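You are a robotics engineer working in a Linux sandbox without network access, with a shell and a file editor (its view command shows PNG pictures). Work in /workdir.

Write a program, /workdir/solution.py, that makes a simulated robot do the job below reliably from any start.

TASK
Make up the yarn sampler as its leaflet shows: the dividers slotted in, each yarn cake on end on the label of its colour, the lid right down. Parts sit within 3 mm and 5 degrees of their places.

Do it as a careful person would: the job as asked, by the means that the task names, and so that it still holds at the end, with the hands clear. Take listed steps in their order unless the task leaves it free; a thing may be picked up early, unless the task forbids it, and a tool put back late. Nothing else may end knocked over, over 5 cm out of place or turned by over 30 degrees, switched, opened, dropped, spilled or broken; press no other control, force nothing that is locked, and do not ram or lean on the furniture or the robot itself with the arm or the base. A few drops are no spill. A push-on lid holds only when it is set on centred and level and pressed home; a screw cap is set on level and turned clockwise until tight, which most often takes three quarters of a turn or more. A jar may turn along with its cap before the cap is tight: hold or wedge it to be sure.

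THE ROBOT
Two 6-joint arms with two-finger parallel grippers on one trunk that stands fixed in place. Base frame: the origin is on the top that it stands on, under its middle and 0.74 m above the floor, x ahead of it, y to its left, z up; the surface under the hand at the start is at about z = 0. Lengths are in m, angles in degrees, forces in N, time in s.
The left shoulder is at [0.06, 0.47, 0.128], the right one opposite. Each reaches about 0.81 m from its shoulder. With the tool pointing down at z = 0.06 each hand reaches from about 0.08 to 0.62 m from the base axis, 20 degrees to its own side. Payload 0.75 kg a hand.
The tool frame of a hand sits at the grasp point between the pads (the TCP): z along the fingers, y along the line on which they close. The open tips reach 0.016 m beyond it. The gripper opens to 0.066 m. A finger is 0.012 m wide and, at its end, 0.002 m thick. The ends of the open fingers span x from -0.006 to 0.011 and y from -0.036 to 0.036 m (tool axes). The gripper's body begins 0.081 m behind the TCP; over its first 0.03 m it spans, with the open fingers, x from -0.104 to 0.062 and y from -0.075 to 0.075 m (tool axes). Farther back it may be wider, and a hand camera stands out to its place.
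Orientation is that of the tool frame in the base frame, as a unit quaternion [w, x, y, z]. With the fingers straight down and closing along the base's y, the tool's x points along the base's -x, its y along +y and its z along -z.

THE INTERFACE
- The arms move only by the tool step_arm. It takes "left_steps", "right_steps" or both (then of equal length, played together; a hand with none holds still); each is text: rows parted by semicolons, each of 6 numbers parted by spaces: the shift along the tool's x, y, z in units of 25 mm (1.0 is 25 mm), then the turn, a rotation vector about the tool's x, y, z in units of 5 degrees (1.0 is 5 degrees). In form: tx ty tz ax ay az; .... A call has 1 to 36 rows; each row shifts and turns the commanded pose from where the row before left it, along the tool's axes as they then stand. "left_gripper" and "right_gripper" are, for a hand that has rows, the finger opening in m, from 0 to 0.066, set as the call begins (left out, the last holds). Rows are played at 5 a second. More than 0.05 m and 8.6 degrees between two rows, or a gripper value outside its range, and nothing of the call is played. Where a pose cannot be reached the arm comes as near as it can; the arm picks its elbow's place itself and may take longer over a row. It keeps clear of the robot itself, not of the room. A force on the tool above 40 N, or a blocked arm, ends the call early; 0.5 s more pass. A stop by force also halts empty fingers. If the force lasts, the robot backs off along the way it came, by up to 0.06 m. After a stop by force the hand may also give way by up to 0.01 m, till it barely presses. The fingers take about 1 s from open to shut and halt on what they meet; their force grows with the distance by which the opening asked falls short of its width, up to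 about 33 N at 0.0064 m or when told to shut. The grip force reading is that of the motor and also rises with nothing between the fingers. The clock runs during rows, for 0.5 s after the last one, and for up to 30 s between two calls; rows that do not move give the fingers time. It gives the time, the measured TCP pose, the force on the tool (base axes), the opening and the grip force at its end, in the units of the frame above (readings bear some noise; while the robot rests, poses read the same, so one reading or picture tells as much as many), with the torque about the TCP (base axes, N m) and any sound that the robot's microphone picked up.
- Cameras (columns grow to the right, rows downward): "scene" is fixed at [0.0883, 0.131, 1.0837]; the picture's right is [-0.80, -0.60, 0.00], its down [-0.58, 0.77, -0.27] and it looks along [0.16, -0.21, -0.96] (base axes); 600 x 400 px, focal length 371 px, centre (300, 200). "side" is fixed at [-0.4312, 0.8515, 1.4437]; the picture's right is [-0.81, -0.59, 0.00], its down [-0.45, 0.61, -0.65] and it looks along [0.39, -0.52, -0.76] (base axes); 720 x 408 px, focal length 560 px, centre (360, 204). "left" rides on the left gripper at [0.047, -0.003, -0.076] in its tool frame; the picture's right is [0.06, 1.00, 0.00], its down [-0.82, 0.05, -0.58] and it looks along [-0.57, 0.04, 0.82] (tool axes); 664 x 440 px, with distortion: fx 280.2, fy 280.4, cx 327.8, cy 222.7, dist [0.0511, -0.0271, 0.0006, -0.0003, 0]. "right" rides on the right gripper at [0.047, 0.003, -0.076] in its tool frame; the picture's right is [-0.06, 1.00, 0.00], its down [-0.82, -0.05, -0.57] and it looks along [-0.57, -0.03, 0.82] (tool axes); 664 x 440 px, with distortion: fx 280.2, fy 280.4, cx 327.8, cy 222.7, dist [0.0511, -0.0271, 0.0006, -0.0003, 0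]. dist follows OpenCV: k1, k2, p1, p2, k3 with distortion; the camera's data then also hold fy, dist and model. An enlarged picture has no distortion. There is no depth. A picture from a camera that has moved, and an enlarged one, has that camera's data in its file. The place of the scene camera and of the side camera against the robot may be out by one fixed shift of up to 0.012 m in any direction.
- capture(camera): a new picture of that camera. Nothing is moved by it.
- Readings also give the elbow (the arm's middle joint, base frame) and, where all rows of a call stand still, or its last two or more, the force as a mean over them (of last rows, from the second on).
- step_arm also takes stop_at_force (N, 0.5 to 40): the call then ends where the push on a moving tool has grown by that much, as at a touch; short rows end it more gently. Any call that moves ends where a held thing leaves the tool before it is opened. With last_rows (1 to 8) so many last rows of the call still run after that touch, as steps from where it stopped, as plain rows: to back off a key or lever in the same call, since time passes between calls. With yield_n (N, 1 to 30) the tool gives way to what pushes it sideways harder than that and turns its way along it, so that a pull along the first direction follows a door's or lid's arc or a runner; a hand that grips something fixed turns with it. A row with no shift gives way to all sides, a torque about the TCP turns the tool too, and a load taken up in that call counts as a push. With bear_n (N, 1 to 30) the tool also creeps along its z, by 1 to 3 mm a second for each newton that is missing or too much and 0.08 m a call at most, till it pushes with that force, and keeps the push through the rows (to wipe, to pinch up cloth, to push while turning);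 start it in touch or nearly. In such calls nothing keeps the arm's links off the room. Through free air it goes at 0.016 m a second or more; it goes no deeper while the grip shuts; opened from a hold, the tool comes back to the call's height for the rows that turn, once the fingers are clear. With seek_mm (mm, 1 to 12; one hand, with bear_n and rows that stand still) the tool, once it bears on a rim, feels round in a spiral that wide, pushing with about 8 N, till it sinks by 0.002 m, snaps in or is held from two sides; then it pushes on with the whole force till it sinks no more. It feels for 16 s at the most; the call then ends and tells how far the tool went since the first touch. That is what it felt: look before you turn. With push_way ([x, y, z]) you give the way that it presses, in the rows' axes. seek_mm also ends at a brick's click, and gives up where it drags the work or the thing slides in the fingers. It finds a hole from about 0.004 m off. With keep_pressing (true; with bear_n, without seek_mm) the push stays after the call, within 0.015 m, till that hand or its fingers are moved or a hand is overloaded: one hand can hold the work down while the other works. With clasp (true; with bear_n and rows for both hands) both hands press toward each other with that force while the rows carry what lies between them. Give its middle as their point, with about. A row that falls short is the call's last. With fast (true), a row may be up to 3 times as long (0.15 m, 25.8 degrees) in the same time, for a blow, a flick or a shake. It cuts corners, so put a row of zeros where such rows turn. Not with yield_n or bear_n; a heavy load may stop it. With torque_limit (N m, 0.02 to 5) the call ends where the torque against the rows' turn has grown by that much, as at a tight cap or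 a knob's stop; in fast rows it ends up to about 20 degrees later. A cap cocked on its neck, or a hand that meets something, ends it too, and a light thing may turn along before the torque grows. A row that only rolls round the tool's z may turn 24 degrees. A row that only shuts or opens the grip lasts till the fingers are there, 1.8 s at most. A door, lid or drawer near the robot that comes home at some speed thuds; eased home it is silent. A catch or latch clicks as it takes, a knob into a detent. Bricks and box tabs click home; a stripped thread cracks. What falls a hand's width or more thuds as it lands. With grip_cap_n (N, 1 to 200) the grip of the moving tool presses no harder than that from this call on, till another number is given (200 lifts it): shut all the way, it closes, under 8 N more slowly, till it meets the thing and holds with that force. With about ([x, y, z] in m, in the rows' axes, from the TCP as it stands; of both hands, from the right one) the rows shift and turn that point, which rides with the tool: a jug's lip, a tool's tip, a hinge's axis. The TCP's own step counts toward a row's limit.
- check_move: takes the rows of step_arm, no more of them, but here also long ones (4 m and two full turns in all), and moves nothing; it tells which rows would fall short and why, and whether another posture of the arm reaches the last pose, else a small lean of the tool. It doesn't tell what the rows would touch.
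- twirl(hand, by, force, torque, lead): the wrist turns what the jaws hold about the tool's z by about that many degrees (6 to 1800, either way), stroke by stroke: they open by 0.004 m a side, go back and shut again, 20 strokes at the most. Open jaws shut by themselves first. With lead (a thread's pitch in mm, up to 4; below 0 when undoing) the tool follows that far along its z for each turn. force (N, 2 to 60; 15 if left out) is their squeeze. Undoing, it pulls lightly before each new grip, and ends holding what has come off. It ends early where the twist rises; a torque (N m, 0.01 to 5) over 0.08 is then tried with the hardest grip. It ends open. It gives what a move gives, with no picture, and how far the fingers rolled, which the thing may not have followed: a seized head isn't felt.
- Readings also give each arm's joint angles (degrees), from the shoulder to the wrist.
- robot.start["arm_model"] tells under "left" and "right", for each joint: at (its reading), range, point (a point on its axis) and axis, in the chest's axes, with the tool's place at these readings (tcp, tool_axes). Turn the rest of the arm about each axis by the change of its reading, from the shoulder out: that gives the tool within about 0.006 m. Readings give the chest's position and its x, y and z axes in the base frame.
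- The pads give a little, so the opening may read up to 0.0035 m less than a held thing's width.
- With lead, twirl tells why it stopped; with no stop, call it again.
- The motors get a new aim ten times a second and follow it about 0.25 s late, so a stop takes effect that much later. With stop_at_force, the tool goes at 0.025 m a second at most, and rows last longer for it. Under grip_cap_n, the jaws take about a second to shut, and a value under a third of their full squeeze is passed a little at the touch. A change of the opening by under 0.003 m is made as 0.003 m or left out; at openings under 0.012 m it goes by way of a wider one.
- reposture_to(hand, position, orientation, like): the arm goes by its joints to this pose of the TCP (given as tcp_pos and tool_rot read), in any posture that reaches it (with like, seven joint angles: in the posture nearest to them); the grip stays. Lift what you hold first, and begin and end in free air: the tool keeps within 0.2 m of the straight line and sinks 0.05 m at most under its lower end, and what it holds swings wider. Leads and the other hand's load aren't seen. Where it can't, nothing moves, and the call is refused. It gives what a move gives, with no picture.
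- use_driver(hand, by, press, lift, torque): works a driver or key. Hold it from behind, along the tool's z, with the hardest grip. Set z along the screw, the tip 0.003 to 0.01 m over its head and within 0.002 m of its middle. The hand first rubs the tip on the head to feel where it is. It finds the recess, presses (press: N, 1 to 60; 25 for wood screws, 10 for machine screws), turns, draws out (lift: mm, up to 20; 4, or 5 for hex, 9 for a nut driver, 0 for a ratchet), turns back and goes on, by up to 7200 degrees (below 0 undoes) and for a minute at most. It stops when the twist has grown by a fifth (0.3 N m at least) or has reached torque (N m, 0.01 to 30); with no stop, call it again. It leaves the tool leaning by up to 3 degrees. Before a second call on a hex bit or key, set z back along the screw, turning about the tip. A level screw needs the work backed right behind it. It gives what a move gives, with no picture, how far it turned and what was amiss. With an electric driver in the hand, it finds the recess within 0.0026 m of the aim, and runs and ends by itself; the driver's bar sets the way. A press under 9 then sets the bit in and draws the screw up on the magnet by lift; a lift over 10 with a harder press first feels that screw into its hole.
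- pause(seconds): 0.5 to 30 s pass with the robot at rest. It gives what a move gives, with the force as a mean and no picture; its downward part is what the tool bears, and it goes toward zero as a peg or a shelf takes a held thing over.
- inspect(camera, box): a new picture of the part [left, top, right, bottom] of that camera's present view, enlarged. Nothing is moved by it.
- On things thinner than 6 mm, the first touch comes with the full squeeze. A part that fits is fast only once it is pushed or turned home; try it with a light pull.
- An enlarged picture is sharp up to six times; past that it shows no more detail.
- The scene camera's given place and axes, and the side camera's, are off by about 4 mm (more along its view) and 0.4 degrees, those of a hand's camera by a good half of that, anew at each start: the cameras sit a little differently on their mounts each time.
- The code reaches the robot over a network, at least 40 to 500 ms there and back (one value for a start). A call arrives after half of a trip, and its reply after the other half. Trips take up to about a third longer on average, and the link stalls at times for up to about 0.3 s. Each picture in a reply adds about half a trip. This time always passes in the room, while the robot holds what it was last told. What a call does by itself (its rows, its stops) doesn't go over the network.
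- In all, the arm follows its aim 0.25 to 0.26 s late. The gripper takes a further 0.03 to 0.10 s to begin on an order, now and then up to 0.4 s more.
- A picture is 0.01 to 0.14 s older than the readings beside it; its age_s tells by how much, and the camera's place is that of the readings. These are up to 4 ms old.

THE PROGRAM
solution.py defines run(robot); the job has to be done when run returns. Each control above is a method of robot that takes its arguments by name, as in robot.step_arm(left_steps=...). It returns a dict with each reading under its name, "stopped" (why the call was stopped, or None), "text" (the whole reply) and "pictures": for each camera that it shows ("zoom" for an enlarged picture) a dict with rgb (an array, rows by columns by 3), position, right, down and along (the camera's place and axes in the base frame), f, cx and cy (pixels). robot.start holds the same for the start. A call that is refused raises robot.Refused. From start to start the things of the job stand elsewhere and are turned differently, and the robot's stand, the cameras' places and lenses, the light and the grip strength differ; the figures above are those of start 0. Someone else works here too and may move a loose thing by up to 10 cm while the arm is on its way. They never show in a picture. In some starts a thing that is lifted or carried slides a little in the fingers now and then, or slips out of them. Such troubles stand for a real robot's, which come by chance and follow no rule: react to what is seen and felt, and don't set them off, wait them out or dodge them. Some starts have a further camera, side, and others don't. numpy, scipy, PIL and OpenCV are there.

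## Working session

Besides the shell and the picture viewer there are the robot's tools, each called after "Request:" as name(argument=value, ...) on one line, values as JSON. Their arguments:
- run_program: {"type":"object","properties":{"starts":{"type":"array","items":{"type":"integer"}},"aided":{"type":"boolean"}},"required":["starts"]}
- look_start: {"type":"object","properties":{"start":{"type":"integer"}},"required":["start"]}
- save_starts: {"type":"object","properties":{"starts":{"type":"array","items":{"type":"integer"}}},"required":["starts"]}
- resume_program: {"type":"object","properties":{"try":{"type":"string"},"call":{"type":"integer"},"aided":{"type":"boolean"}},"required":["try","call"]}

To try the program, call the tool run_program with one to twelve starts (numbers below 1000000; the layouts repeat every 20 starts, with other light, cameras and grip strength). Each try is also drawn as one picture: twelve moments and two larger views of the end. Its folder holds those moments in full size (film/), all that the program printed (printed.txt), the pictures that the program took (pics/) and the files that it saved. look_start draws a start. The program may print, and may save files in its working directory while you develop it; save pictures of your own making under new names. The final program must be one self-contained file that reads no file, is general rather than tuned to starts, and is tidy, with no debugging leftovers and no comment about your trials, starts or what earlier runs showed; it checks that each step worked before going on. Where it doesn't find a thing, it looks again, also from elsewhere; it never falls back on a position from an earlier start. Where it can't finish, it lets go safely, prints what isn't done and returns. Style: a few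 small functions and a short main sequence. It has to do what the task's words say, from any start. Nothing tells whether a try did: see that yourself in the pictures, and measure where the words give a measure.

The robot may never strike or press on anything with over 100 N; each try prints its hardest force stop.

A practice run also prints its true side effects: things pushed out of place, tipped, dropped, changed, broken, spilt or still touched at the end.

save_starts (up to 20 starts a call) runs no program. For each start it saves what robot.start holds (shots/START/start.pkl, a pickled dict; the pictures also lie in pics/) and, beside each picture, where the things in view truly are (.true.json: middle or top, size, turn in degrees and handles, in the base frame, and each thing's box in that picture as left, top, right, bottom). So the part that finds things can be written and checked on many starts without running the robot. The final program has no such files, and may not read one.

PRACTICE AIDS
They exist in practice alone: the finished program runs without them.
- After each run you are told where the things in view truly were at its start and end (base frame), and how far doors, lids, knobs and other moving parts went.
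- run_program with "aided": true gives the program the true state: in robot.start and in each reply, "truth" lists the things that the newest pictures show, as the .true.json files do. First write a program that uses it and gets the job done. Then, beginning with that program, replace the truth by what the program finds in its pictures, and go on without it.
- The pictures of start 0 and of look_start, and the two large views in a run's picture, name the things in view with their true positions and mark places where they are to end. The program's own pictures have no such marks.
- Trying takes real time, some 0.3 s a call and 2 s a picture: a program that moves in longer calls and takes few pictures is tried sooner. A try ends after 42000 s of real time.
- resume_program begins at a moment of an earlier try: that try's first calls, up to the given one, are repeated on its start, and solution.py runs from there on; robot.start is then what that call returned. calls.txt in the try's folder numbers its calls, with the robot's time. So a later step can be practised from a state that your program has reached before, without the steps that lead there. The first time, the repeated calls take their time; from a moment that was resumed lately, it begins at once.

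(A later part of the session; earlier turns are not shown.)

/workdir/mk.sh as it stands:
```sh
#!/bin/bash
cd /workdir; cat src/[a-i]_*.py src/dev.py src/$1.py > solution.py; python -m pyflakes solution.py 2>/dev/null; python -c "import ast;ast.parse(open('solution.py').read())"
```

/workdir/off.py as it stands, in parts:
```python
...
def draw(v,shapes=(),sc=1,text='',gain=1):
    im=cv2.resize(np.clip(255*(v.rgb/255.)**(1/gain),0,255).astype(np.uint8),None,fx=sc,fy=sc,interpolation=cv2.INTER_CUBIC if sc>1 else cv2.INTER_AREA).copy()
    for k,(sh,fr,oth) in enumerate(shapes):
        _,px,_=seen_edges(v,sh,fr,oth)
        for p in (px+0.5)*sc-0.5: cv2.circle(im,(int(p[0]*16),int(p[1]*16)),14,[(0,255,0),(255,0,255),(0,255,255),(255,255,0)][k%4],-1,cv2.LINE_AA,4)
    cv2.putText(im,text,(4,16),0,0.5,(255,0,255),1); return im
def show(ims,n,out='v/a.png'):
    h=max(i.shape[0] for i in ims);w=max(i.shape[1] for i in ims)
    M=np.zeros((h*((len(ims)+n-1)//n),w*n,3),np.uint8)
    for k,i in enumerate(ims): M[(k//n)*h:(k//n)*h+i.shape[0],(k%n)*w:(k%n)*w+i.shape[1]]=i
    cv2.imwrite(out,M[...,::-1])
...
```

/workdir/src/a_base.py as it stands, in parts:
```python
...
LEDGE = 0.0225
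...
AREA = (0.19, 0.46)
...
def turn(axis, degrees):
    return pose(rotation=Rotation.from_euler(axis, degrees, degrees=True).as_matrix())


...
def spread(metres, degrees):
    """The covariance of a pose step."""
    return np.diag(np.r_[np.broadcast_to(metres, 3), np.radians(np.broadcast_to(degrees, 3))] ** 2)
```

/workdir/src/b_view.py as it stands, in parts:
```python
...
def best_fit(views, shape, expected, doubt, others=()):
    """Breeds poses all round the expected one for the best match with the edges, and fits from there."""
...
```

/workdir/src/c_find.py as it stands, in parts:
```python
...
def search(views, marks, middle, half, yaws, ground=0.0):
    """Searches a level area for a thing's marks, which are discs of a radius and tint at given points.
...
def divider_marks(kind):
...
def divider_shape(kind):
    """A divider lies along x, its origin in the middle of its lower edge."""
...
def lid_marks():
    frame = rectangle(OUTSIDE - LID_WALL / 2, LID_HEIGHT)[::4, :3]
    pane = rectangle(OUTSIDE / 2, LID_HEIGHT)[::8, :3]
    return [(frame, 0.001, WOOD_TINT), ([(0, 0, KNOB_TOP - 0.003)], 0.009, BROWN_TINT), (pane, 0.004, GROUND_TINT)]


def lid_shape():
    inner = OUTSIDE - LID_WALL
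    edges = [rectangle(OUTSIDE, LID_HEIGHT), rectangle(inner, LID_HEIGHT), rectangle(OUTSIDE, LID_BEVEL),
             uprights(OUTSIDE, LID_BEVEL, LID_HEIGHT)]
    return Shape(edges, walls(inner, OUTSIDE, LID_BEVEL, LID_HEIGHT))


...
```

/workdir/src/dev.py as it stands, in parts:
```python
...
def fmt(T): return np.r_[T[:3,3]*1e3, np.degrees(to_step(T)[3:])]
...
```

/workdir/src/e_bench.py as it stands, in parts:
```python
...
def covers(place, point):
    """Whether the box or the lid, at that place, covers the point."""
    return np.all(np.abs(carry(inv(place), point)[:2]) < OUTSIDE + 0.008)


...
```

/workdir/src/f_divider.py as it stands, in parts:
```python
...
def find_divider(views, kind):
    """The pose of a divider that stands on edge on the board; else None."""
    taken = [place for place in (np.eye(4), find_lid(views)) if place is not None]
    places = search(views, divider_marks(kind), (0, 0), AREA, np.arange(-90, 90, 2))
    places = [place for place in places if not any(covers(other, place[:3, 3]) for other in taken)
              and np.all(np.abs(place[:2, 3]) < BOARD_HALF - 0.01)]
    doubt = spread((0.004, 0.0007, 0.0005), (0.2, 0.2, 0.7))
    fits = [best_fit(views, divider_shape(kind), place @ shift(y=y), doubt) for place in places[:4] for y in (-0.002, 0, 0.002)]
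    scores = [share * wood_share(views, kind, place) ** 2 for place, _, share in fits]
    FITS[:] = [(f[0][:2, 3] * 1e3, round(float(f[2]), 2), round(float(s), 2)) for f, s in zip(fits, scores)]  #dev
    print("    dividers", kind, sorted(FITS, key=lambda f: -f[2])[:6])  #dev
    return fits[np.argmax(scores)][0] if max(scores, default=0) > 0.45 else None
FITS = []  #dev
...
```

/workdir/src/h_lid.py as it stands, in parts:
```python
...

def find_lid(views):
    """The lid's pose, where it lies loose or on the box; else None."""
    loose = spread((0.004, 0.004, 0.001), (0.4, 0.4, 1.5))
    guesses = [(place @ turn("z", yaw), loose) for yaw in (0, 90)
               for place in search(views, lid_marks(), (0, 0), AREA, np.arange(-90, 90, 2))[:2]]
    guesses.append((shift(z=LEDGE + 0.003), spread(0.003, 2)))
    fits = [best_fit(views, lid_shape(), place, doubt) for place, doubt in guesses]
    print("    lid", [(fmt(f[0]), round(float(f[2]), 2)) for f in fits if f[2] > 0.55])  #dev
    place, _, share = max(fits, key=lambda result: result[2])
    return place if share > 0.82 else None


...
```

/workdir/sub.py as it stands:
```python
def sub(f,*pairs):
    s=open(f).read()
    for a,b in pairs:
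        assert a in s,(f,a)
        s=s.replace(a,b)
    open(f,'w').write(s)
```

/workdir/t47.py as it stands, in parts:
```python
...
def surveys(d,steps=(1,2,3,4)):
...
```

```bash
cd /workdir && for s in 2252 2273; do grep -E "^==|BY HAND|Setback|dividers|    lid \[|plan|lid by hand|  by hand" runs/026_start$s/log.txt | sed 's/array//g; s/  */ /g' | cut -c1-230; done
```

```text
== pale 45
 lid [(([ -1.93, 364.1 , -0.39, -0.04, 0.08, 1.5 ]), 0.96), (([ -8.08, 357.88, -0.12, -0.14, -0.08, 91.46]), 0.68)]
 dividers pale [(([-136.83, 112.02]), 0.88, 0.79), (([-136.76, 112.02]), 0.88, 0.79), (([-137.04, -111.61]), 0.88, 0.78), (([-136.97, -111.59]), 0.88, 0.78), (([-137.08, -15.19]), 0.66, 0.34), (([-136.92, -15.26]), 0.64, 0.33)]
 BY HAND a pale divider True
 by hand 0.83 [ 0.01 -0.65 0.08 0.01 -0. 0.03]
== pale 109
 lid [(([ -2.78, 363.59, -0.48, -0.07, 0.14, 1.67]), 0.96), (([ -9.06, 357.38, -0.18, -0.07, 0.01, 91.63]), 0.68)]
 dividers pale [(([-136.64, -112.49]), 0.89, 0.8), (([-136.56, -112.49]), 0.88, 0.78), (([-136.48, -112.48]), 0.87, 0.78), (([154.12, -56.17]), 0.34, 0.06), (([154.27, -55.16]), 0.32, 0.05), (([147.13, -43.43]), 0.26, 0.03)]
 BY HAND a pale divider True
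 by hand 0.95 [-0.05 0.21 -0.12 -0.24 0.01 -0.03]
== dark 165
 lid [(([ -2.05, 364.73, -0.11, 0.01, -0.16, 1.57]), 0.96), (([ -8.08, 358.53, -0.05, -0.21, -0.22, 91.51]), 0.68), (([-11.17, 0.92, 4.34, 0.65, 1.5 , 0.26]), 0.68)]
 dividers dark [(([ 140.78, -111.45]), 0.64, 0.35), (([ 141.36, -111.36]), 0.63, 0.35), (([ 142.37, -111.3 ]), 0.55, 0.3), (([142.38, 112.73]), 0.59, 0.25), (([141.2 , 112.78]), 0.62, 0.2), (([141.73, 112.75]), 0.6, 0.2)]
 BY HAND a dark divider False
 lid [(([ -1.8 , 364.49, -1.07, 0.17, 0.11, 1.61]), 0.92), (([ 4.3 , 358.72, -0.46, 0.22, -0.19, 91.61]), 0.67), (([-11.85, 8.98, 13.21, 1.89, 0.98, 0.73]), 0.65)]
 dividers dark [(([140.38, 112.45]), 0.96, 0.96), (([140.6 , 112.41]), 0.96, 0.96), (([140.83, 112.37]), 0.96, 0.96), (([ 140.65, -111.67]), 0.85, 0.85), (([ 140.92, -111.85]), 0.84, 0.84), (([ 141.19, -111.99]), 0.84, 0.84)]
 by hand 0.71 [-0.01 -0.68 -0.02 0.14 0. -0.18]
== dark 228
 lid [(([ -1.78, 364.14, -0.77, 0.17, 0. , 1.64]), 0.9), (([ -8.01, 357.92, -0.58, 0.02, -0.23, 91.53]), 0.64), (([-10.85, 6.89, 3.14, 0.36, 1.54, 0.18]), 0.69)]
 dividers dark [(([ 141.21, -111.78]), 0.67, 0.35), (([ 141.6 , -111.77]), 0.67, 0.35), (([ 142.15, -111.74]), 0.67, 0.34)]
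 BY HAND a dark divider False
 lid [(([ -2. , 364.13, -1.04, 0.23, 0.12, 1.72]), 0.93), (([ 4.13, 358.69, -0.37, 0.41, -0.44, 91.79]), 0.72), (([-11.8 , 8.61, 12.75, 1.8 , 0.92, 0.75]), 0.67)]
 dividers dark [(([ 141.58, -112.08]), 0.87, 0.87), (([ 141.05, -111.78]), 0.85, 0.85), (([ 141.32, -112.03]), 0.84, 0.84)]
 by hand 0.82 [ 0.03 0.41 0.02 -0.16 -0.01 -0.01]
== lid
 lid [(([ -1.12, 364.19, -0.28, 0.01, 0.05, 1.52]), 0.94), (([ -7.09, 358.02, -0.6 , -0.35, -0.23, 91.42]), 0.67)]
 BY HAND the lid True
 plan left [ -1.12 364.19 -0.28 0.01 0.05 1.52] [ -0.42 0.79 59.51 87.22 145.3 -9.17]
 lid by hand 0.98 [-0.98 -0.63 -0.71 -0.11 -0.1 -0.16]
== lid again
 lid [(([-0.16, -0.71, 22.43, -0.09, 0.56, -0.06]), 0.76)]
 BY HAND the lid False
 lid [(([ 71.3 , 3.43, -0.61, 0.62, -0.31, -89.91]), 0.65), (([63.95, -6.42, 0.91, -0.11, 0.1 , -0.02]), 0.61), (([-0.17, -0.15, 21.99, 0.17, 0.24, -0.02]), 0.93)]
 plan right [-0.17 -0.15 21.99 0.17 0.24 -0.02] [ 0.2 0.31 59.55 -84.1 155.13 2.94]
 lid by hand 0.98 [ 0.7 -0.55 -1.77 -0.3 -0.11 0.06]
== pale 45
 lid [(([ 0.28, 264.67, -0.51, -0.02, 0.04, 0.05]), 0.94), (([ -6.02, 258.86, 0.27, -0.01, -0.3 , 90.09]), 0.67)]
 dividers pale [(([-136.77, 111.49]), 0.85, 0.77), (([-136.55, 111.48]), 0.85, 0.77), (([-136.67, 111.46]), 0.85, 0.76), (([-136.88, -111.69]), 0.88, 0.75), (([-136.8 , -111.68]), 0.88, 0.75), (([-136.72, -111.66]), 0.87, 0.75)]
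 BY HAND a pale divider True
 by hand 0.78 [-0.02 0.09 0.06 -0.03 -0. 0.15]
== pale 99
 lid [(([ 0.35, 263.98, -0.44, -0.13, -0.04, 0.01]), 0.94), (([ -5.94, 258.2 , 0.46, -0.14, -0.24, 90.08]), 0.63), (([-11.57, -0.92, 19.09, -1.8 , -1.34, -0.53]), 0.55)]
 dividers pale [(([-136.85, -112.16]), 0.86, 0.77), (([-136.78, -112.14]), 0.86, 0.77), (([ -29.92, -301.77]), 0.3, 0.04), (([ -30.73, -300.87]), 0.26, 0.03), (([ -34.17, -302.18]), 0.26, 0.02), (([140.57, 12.49]), 0.17, 0.01)]
 BY HAND a pale divider True
 by hand 0.90 [-0.01 -0.26 -0.04 -0.16 0.01 -0.07]
== dark 150
 lid [(([ 0.61, 265.64, -0.04, -0.08, -0.1 , -0.01]), 0.94), (([ -5.49, 259.77, 0.45, -0.26, -0.32, 90.04]), 0.65)]
 dividers dark [(([ 140.94, -111.03]), 0.63, 0.38), (([ 141.57, -110.94]), 0.59, 0.37), (([ 142.52, -110.89]), 0.55, 0.32), (([141.28, 112.68]), 0.59, 0.21), (([142.12, 112.42]), 0.55, 0.19), (([142.64, 112.33]), 0.54, 0.18)]
 BY HAND a dark divider False
 lid [(([ 0.37, 265.74, -0.45, -0.05, 0.07, -0.03]), 0.99), (([ -6.21, 259.91, 0.61, -0.21, -0.19, 89.98]), 0.71), (([-11.02, 9.5 , 10.12, 1.69, 0.28, 0.17]), 0.68)]
 dividers dark [(([140.52, 112.8 ]), 0.95, 0.95), (([140.79, 112.73]), 0.95, 0.95), (([141.04, 112.64]), 0.94, 0.94), (([ 140.95, -111.67]), 0.85, 0.85), (([ 141.23, -111.9 ]), 0.85, 0.85), (([ 140.66, -111.54]), 0.84, 0.84)]
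 by hand 0.72 [ 0.01 -0.37 0.05 -0.1 -0.01 0.07]
== dark 226
 lid [(([ 1.11, 265.53, -0.24, -0.02, 0.04, -0.06]), 0.97), (([ -5.16, 259.67, 0.27, -0.08, -0.27, 90.02]), 0.68), (([-11.72, -15.48, 20.56, -1.01, -1.67, -0.38]), 0.56)]
 dividers dark [(([ 141.27, -111.27]), 0.6, 0.35), (([ 141.83, -111.21]), 0.59, 0.33), (([ 142.59, -111.16]), 0.58, 0.33), (([-92.85, 115.56]), 0.45, 0.0), (([-93.35, 115.51]), 0.42, 0.0), (([-99.41, 115.99]), 0.27, 0.0)]
 BY HAND a dark divider False
 lid [(([ 0.59, 265.65, -0.55, -0.04, 0.06, 0. ]), 1.0), (([ -5.98, 259.84, 0.53, -0.2 , -0.2 , 90. ]), 0.71), (([-15.57, 9.02, 20.68, -0.4 , 2.04, -0.16]), 0.65)]
 dividers dark [(([ 141.51, -111.85]), 0.85, 0.85), (([ 140.95, -111.5 ]), 0.84, 0.84), (([ 141.23, -111.67]), 0.84, 0.84)]
 by hand 0.88 [ 0.01 0.45 -0. 0. -0. 0.04]
== lid
 lid [(([ 0.15, 264.6 , -0.46, -0.15, 0.04, 0.01]), 0.95), (([ -6.18, 258.69, -0.16, -0.13, -0.11, 90.05]), 0.7)]
 BY HAND the lid True
 plan left [ 0.15 264.6 -0.46 -0.15 0.04 0.01] [ -0.42 0.79 59.51 87.51 145.14 -9.2 ]
 lid by hand 0.97 [ 0.06 0.58 -0.53 -0.02 -0.03 0.15]
== lid again
 lid [(([-0.21, 0.88, 21.23, 0.44, 0.1 , 0.19]), 0.78)]
 BY HAND the lid False
 lid [(([198.34, 7.58, 0.63, -0.07, 0.42, 179.85]), 0.55), (([-0.66, 0.21, 21.8 , 0.12, 0.12, 0.05]), 0.89)]
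 plan left [-0.66 0.21 21.8 0.12 0.12 0.05] [ -0.42 0.79 59.51 87.51 145.14 -9.2 ]
 lid by hand 0.95 [-0.4 0.57 -0.77 -0.14 -0.03 0.06]
```

```bash
cd /workdir && python - <<'E'
import glob,re,numpy as np
from numpy import array
T=[];F=[]
for f in sorted(glob.glob('runs/025*/log.txt')):
    for l in open(f):
        m=re.match(r'    dividers (\w+) (.*)',l)
        if m:
            L=eval(m.group(2)); x0=-137 if m.group(1)=='pale' else 140
            t=[s for p,_,s in L if abs(p[0]-x0)<4 and abs(abs(p[1])-112)<4]; fa=[(s,m.group(1),p.round().tolist()) for p,_,s in L if not(abs(p[0]-x0)<4 and abs(abs(p[1])-112)<4)]
            T.append(max(t)); F+=sorted(fa)[-1:]
print(sorted(T)[:12]); print(sorted(F)[-12:])
E
```

```text
Traceback (most recent call last):
  File "<stdin>", line 10, in <module>
ValueError: max() iterable argument is empty
```

```bash
cd /workdir && python - <<'E'
import glob,re,numpy as np
from numpy import array
T=[];F=[]
for f in sorted(glob.glob('runs/025*/log.txt')):
    for l in open(f):
        m=re.match(r'    dividers (\w+) (.*)',l)
        if m:
            L=eval(m.group(2)); x0=-137 if m.group(1)=='pale' else 140
            t=[s for p,_,s in L if abs(p[0]-x0)<4 and abs(abs(p[1])-112)<4]; fa=[(s,m.group(1),p.round().tolist()) for p,_,s in L if not(abs(p[0]-x0)<4 and abs(abs(p[1])-112)<4)]
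            if not t: print(f,l)
            T.append(max(t,default=0)); F+=sorted(fa)[-1:]
print(sorted(T)[:12]); print(sorted(F)[-12:])
E
```

```text
runs/025_start2021/log.txt     dividers pale [(array([-137.07,  103.39]), 0.61, 0.51), (array([-136.99,  104.94]), 0.64, 0.51), (array([-136.92,  104.68]), 0.64, 0.48), (array([-136.61,   32.44]), 0.44, 0.14), (array([-136.94,   32.9 ]), 0.43, 0.12), (array([-132.69,   39.68]), 0.51, 0.0)]

[0, 0.65, 0.71, 0.72, 0.73, 0.76, 0.77, 0.8, 0.8, 0.8, 0.8, 0.8]
[(0.23, 'pale', [-137.0, 42.0]), (0.24, 'pale', [-137.0, 49.0]), (0.24, 'pale', [-136.0, -38.0]), (0.25, 'pale', [-136.0, -39.0]), (0.28, 'pale', [-136.0, 41.0]), (0.31, 'pale', [-136.0, 48.0]), (0.35, 'pale', [-136.0, 49.0]), (0.39, 'pale', [-137.0, -22.0]), (0.51, 'pale', [-137.0, 105.0]), (0.53, 'pale', [-137.0, 105.0]), (0.81, 'pale', [-137.0, 107.0]), (0.83, 'pale', [112.0, 341.0])]
```

```bash
cd /workdir && grep -B2 -E "dividers pale.*341\.|dividers pale.*(10[3-7]\.)" runs/025*/log.txt | sed 's/array//g; s/  */ /g' | cut -c1-330; echo; grep -h "    lid \[" runs/02[2-5]*/log.txt | python -c "
import sys,re,numpy as np
from numpy import array
S=[]
for l in sys.stdin:
    L=eval(l.strip()[4:]); L.sort(key=lambda e:-e[1]); S.append((L[0][1], L[1][1] if len(L)>1 else 0) if L else (0,0))
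print(len(S),sorted(S)[:25]); print(sorted(s[1] for s in S)[-20:])
"; cat t48.py
```

```text
runs/025_start2021/log.txt- survey box 0.98 [-0.02 -0.01 -0. -0. -0. -0. ]
runs/025_start2021/log.txt- lid [(([ -4.94, 288.24, -1.64, -1.6 , -0.3 , 7.56]), 0.73), (([ -0.04, 293.74, -0.35, -0.1 , 0.08, 97.69]), 0.96), (([-13.18, -8.6 , 21.27, 0.24, 7.79, 0.07]), 0.64)]
runs/025_start2021/log.txt: dividers pale [(([-136.89, -113.19]), 0.71, 0.65), (([-137.14, -113.27]), 0.7, 0.64), (([-137. , -109.39]), 0.66, 0.6), (([-136.92, 105.06]), 0.64, 0.53), (([-137. , 93.15]), 0.57, 0.42), (([-137.09, -38.4 ]), 0.62, 0.36)]
--
runs/025_start2021/log.txt- survey box 0.85 [ 0.04 -0.78 -0. -0. -0. -0.01]
runs/025_start2021/log.txt- lid [(([ -0.12, 294.52, -0.47, -0.07, -0.1 , -82.3 ]), 0.96), (([ -5.06, 289.04, -1.73, -1.57, -0.26, 7.56]), 0.73), (([-13.93, -8.7 , 23.15, -0.26, 4.94, -0.07]), 0.57)]
runs/025_start2021/log.txt: dividers pale [(([-137.07, 103.39]), 0.61, 0.51), (([-136.99, 104.94]), 0.64, 0.51), (([-136.92, 104.68]), 0.64, 0.48), (([-136.61, 32.44]), 0.44, 0.14), (([-136.94, 32.9 ]), 0.43, 0.12), (([-132.69, 39.68]), 0.51, 0.0)]
--
runs/025_start2147/log.txt- survey box 0.99 [ 0.01 -0.05 0. 0. -0. -0. ]
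runs/025_start2147/log.txt- lid [(([ 15.75, 338.05, -0.36, 0.03, 0.14, 5.9 ]), 0.81), (([ 22.18, 333.64, -0.11, 0.68, -0.39, 96.01]), 0.59), (([ 1.03, -0.78, 0.78, -2.36, -3.09, 0. ]), 0.79)]
runs/025_start2147/log.txt: dividers pale [(([-137.02, -112.19]), 0.99, 0.9), (([-136.95, -112.19]), 0.99, 0.9), (([-136.88, -112.22]), 0.98, 0.9), (([-136.87, 111.44]), 0.95, 0.89), (([-136.82, 107.24]), 0.9, 0.81), (([-136.73, 107.27]), 0.89, 0.8)]

197 [(0.8, 0.77), (0.8, 0.78), (0.81, 0.75), (0.81, 0.79), (0.81, 0.81), (0.85, 0), (0.87, 0.63), (0.87, 0.63), (0.87, 0.63), (0.87, 0.64), (0.87, 0.65), (0.87, 0.65), (0.87, 0.67), (0.87, 0.67), (0.88, 0), (0.88, 0.59), (0.88, 0.62), (0.88, 0.64), (0.88, 0.66), (0.88, 0.68), (0.88, 0.68), (0.88, 0.69), (0.88, 0.7), (0.88, 0.72), (0.89, 0.6)]
[0.76, 0.76, 0.76, 0.76, 0.76, 0.76, 0.76, 0.76, 0.76, 0.77, 0.77, 0.77, 0.77, 0.77, 0.77, 0.78, 0.78, 0.79, 0.8, 0.81]
from t47 import *
import io,contextlib
from multiprocessing import Pool
def job(d):
    out=[]
    for k,views in surveys(d,(1,2,4) if '1140' not in d else (1,2,3)):
        kind='pale' if k<3 else 'dark'
        with contextlib.redirect_stdout(io.StringIO()): p=find_divider(views,kind)
        ok=lambda xy:min(norm(xy-np.array(h)*1e3) for h in HOLD[kind])<2.5
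        out.append((d[5:],k,p is not None and ok(p[:2,3]*1e3),max([f[2] for f in FITS if ok(f[0])],default=0),max([f[2] for f in FITS if not ok(f[0])],default=0)))
    return out
R=sum(Pool(2).map(job,sorted(glob.glob('runs/02[2-3]*'))),[])
print(len(R),[r for r in R if not r[2]])
print(sorted(R,key=lambda r:r[3])[:5]);print(sorted(R,key=lambda r:-r[4])[:5])
```

```bash
cd /workdir && cat t47.py; cat > t58.py <<'E'
from t47 import *
ims=[]
for d,kk in (('runs/025_start2021',2),('runs/025_start2147',1)):
    for k,views in surveys(d,(kk,)):
        p=find_divider(views,'pale'); 
        l=search(views, lid_marks(), (0, 0), AREA, np.arange(-90, 90, 2))[0]
        l=max([best_fit(views,lid_shape(),l@turn('z',a),spread((0.004, 0.004, 0.001), (0.4, 0.4, 1.5))) for a in (0,90)],key=lambda f:f[2])[0]
        ims+=[draw(v,[(divider_shape('pale'),p,()),(lid_shape(),l,())]) for v in views[2:]]
show(ims,2)
E
python t58.py >/dev/null
```

```text
from off import *
import json,re,os,pickle
def surveys(d,steps=(1,2,3,4)):
    calls={int(m.group(1)):int(m.group(2)) for m in re.finditer(r'CHECKPOINT (\d+) call (\d+)',open(d+'/log.txt').read())}
    L=pickle.load(open(d+'/notes.pkl','rb'))['log']
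    Z=sorted(glob.glob(d+'/pics/*zoom.png'),key=lambda f:int(os.path.basename(f).split('_')[0]))
    idx=[i for i,l in enumerate(L) if l[0]=='inspect']
    for k in steps:
        if k not in calls: continue
        ck=pickle.load(open(d+'/ck_%d.pkl'%k,'rb'))
        js=[j for j,i in enumerate(idx) if i>=calls[k]][:4 if d>'runs/023' else 3]
        views=[]
        for j in js:
            m=json.load(open(Z[j][:-3]+'json')); m['rgb']=cv2.imread(Z[j])[...,::-1]
            v=View(m); v.pose=ck['scene']['pose']; views.append(v)
        yield k,views
HOLD={'pale':[(-0.137,0.112),(-0.137,-0.112)],'dark':[(0.140,0.112),(0.140,-0.112)]}
if __name__=='__main__':
  R={'pale':[],'dark':[]}
  for d in sorted(glob.glob('runs/02[1-3]*')):
    for k,views in surveys(d,(1,)):
        for kind in HOLD:
            for xy in HOLD[kind]:
                p=fit(views,divider_shape(kind),shift(*xy)@turn('z',90),spread((0.003,0.003,0.001),(0.3,0.3,1)))
                top=carry(p[0],line((-0.085,0,DIVIDER_HEIGHT),(0.085,0,DIVIDER_HEIGHT))[:,:3])
                v=min(views[-3:],key=lambda v:np.abs(v.project(top)-v.size/2).max())
                ok=v.shows(v.project(top))
                b=sample(v.image,v.project(top))[ok].mean(-1)
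                g=np.median([sample(v.image,v.project(top+(s,0,0)))[ok].mean(-1) for s in(0.022,-0.022)])
                R[kind].append((np.median(b)/g,np.percentile(b,20)/g,np.median(b)/np.median(v.image.mean(2)),p[2],*np.median(sample(v.tint,v.project(top))[ok],0),ok.mean()))
  for kind in R: print(kind,'ratio p20 ratio_to_median share tint tint shown\n',np.percentile(R[kind],[0,5,50,95,100],axis=0))
```

View /workdir/v/a.png

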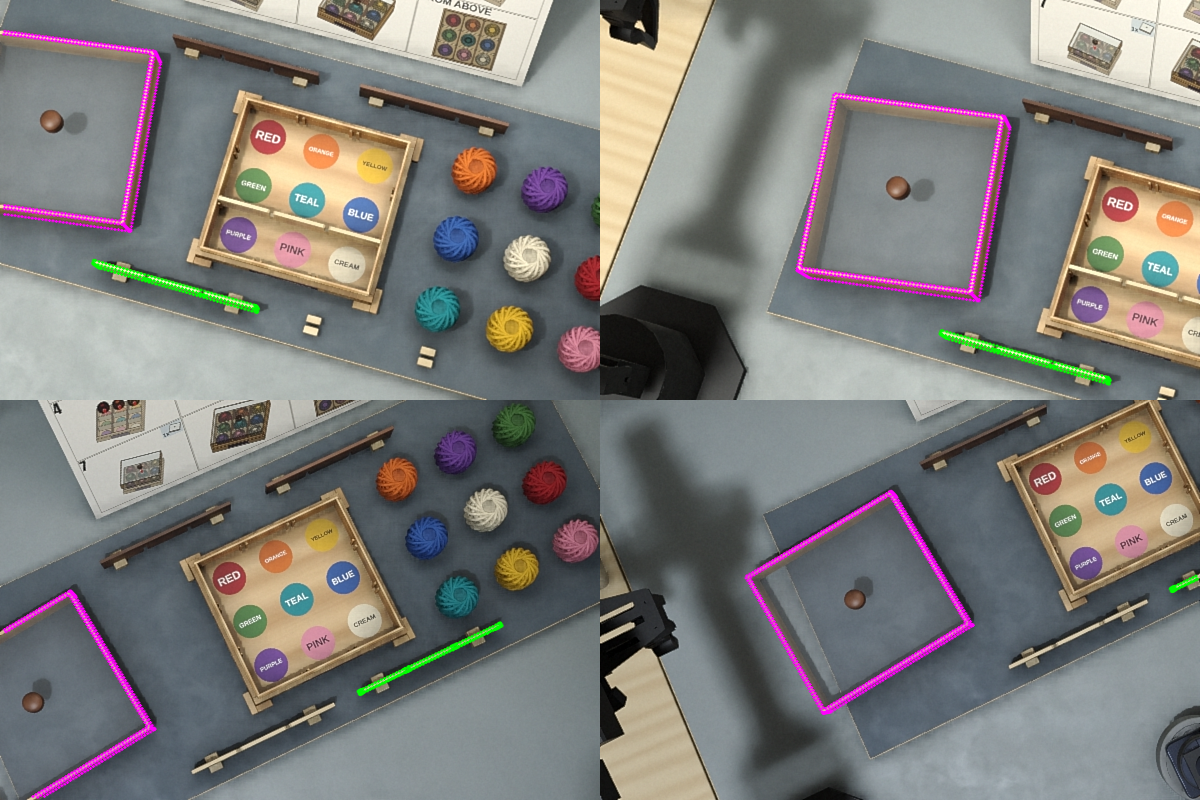

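```bash
cd /workdir && python - <<'E'
from sub import sub
sub('src/h_lid.py',('''def find_lid(views):
    """The lid's pose, where it lies loose or on the box; else None."""''','''def find_lid(views, least=0.82):
    """The lid's pose, where it lies loose or on the box and that share of its edges shows; else None."""'''),
('''    place, _, share = max(fits, key=lambda result: result[2])
    return place if share > 0.82 else None''','''    fits = [(share, place) for place, _, share in fits
            if share > least and (place[2, 3] > LEDGE - 0.004 or not covers(np.eye(4), place[:3, 3]))]
    return max(fits, key=lambda entry: entry[0])[1] if fits else None'''))
sub('src/f_divider.py',('find_lid(views))','find_lid(views, least=0.6))'),
('''    return fits[np.argmax(scores)][0] if max(scores, default=0) > 0.45 else None''','''    return fits[np.argmax(scores)][0] if max(scores, default=0) > (0.45 if kind == "pale" else 0.3) else None'''))
s=open('t48.py').read().replace("runs/02[2-3]*","runs/02[2-35]*")+'''
print('dark false',sorted([r for r in R if r[1]>2],key=lambda r:-r[4])[:5])
'''
open('t48.py','w').write(s)
E
time python t48.py
```

```text
108 [('025_start2210', 2, np.False_, 0, 0.83)]
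[('025_start2210', 2, np.False_, 0, 0.83), ('023_start1097', 2, np.True_, 0.55, 0.46), ('025_start2021', 2, np.True_, 0.61, 0.49), ('023_start1140', 1, np.True_, 0.64, 0.35), ('023_start1140', 2, np.True_, 0.64, 0.35)]
[('025_start2147', 1, np.True_, 0.92, 0.83), ('025_start2210', 2, np.False_, 0, 0.83), ('025_start2210', 1, np.True_, 0.92, 0.82), ('022_start401', 1, np.True_, 0.74, 0.68), ('023_start1097', 1, np.True_, 0.7, 0.6)]
dark false [('022_start611', 4, np.True_, 0.84, 0.2), ('023_start1055', 4, np.True_, 0.82, 0.13), ('025_start2168', 4, np.True_, 0.88, 0.13), ('022_start527', 4, np.True_, 0.93, 0.1), ('023_start1097', 4, np.True_, 0.84, 0.1)]
real	7m19.430s
user	13m19.590s
sys	0m10.934s
```

```bash
cd /workdir && grep -E "^==|dividers|    lid \[|by hand|picked|survey" runs/025_start2210/log.txt | sed 's/array//g; s/  */ /g' | cut -c1-300 | head -14; cat > t58.py <<'E'
from t47 import *
ims=[]
for d,kk in (('runs/025_start2210',2),):
    for k,views in surveys(d,(kk,)):
        p=find_divider(views,'pale'); l=find_lid(views,0.6)
        print([fmt(x)[[0,1,5]] for x in search(views, divider_marks('pale'), (0, 0), AREA, np.arange(-90, 90, 2))])
        ims+=[draw(v,[(divider_shape('pale'),p,()),(lid_shape(),l,())]) for v in views]
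show(ims,2)
E
python t58.py | sed 's/array//g; s/  */ /g' | cut -c1-900
```

```text
== finding the box 0
== a pale divider 45
 survey box 0.99 [-0.06 0.05 0. -0. -0. -0. ]
 lid [(([ 20.07, 253.43, -1.24, 0.53, 0.02, -0.94]), 0.92), (([ 13.74, 247.64, -0.21, 0.49, -0.48, 89.04]), 0.76), (([ 0.77, -0.45, 3.34, -1.47, -2.78, 0.02]), 0.76)]
 dividers pale [(([-136.97, -112.09]), 1.0, 0.94), (([-136.93, -112.11]), 1.0, 0.92), (([-136.89, -112.12]), 1.0, 0.92), (([-136.78, 110.4 ]), 0.98, 0.9), (([-136.87, 111.94]), 1.0, 0.88), (([-136.82, 111.85]), 1.0, 0.88)]
 by hand 0.96 [-0.05 0.18 0.06 -0. -0.01 -0.08]
 picked pale right lean 4 width 0.003 [-0.18 0. 1.68 0. -0. 0. ]
== a pale divider 92
 survey box 0.94 [-0.16 -0.84 0. 0. -0. -0.01]
 lid [(([ 20.19, 254.19, -1.26, 0.53, 0.01, -0.92]), 0.92), (([ 13.9 , 248.43, -0.28, 0.49, -0.53, 89.06]), 0.76), (([ 0.74, -0.28, 3.29, -1.27, -2.63, 0.02]), 0.78)]
 dividers pale [(([-136.7, 110.5]), 0.97, 0.84), (([-136.64, 110.55]), 0.97, 0.84), (([-136.75, 110.22]), 0.96, 0.83), (([-136.86, 42.46]), 0.7, 0.23), (([-136.93, 42.22]), 0.69, 0.23), (([-136.79, 39.4 ]), 0.65, 0.2)]
 by hand 0.84 [-0.02 -0.51 -0. 0.19 0. -0.02]
 picked pale left lean 24 width 0.003 [ 0.03 0. -0.66 0. -0. 0. ]
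== a dark divider 143
 lid [(([ 20.05, 253.36, -1.21, 0.53, 0.02, -0.93]), 0.92), (([ 13.73, 247.6 , -0.16, 0.48, -0.52, 89.05]), 0.75), (([ 0.03, -1.08, 3.27, -1.12, -1.8 , -0.01]), 0.76)]
 dividers pale [(([-136.84, 109.32]), 0.96, 0.83), (([-136.9 , 109.01]), 0.95, 0.82), (([-136.79, 108.82]), 0.94, 0.82), (([140.16, 106.02]), 0.73, 0.0), (([140.28, 106.02]), 0.73, 0.0), (([144.07, 107.1 ]), 0.48, 0.0)]
 lid [(([ 20.05, 253.36, -1.21, 0.53, 0.02, -0.93]), 0.92), (([ 13.73, 247.6 , -0.16, 0.48, -0.52, 89.05]), 0.75), (([ 0.03, -1.08, 3.27, -1.12, -1.8 , -0.01]), 0.76)]
[([ 20., 154., 0.]), ([-74., 248., -90.]), ([-136., 110., -90.]), ([118., 246., 88.]), ([ 22., 356., 0.]), ([-20., 102., 0.]), ([-28., -14., -90.]), ([ -16., -102., 0.]), ([ 94., 22., -90.]), ([ 94., -12., -90.]), ([-96., 30., -90.]), ([ 22., 20., -90.]), ([ 190., -110., -88.]), ([142., 110., -90.]), ([-60., -72., -20.]), ([178., 136., -42.]), ([ 142., -114., -88.]), ([190., 4., -32.]), ([190., 84., 82.]), ([132., 38., -90.]), ([-164., -298., -90.]), ([132., -36., -88.]), ([-164., 302., -90.])]
```

View /workdir/v/a.png

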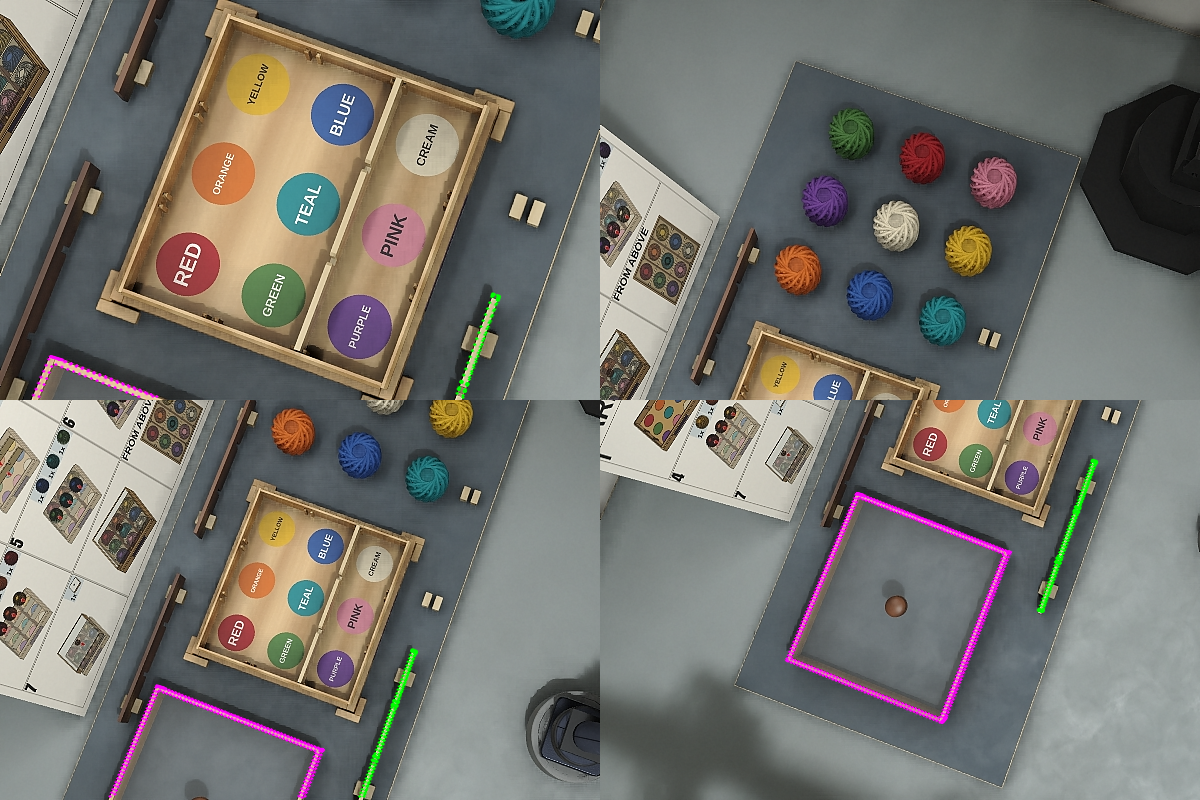

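```bash
cd /workdir && ./mk.sh x10
```

```text
(no output)
```

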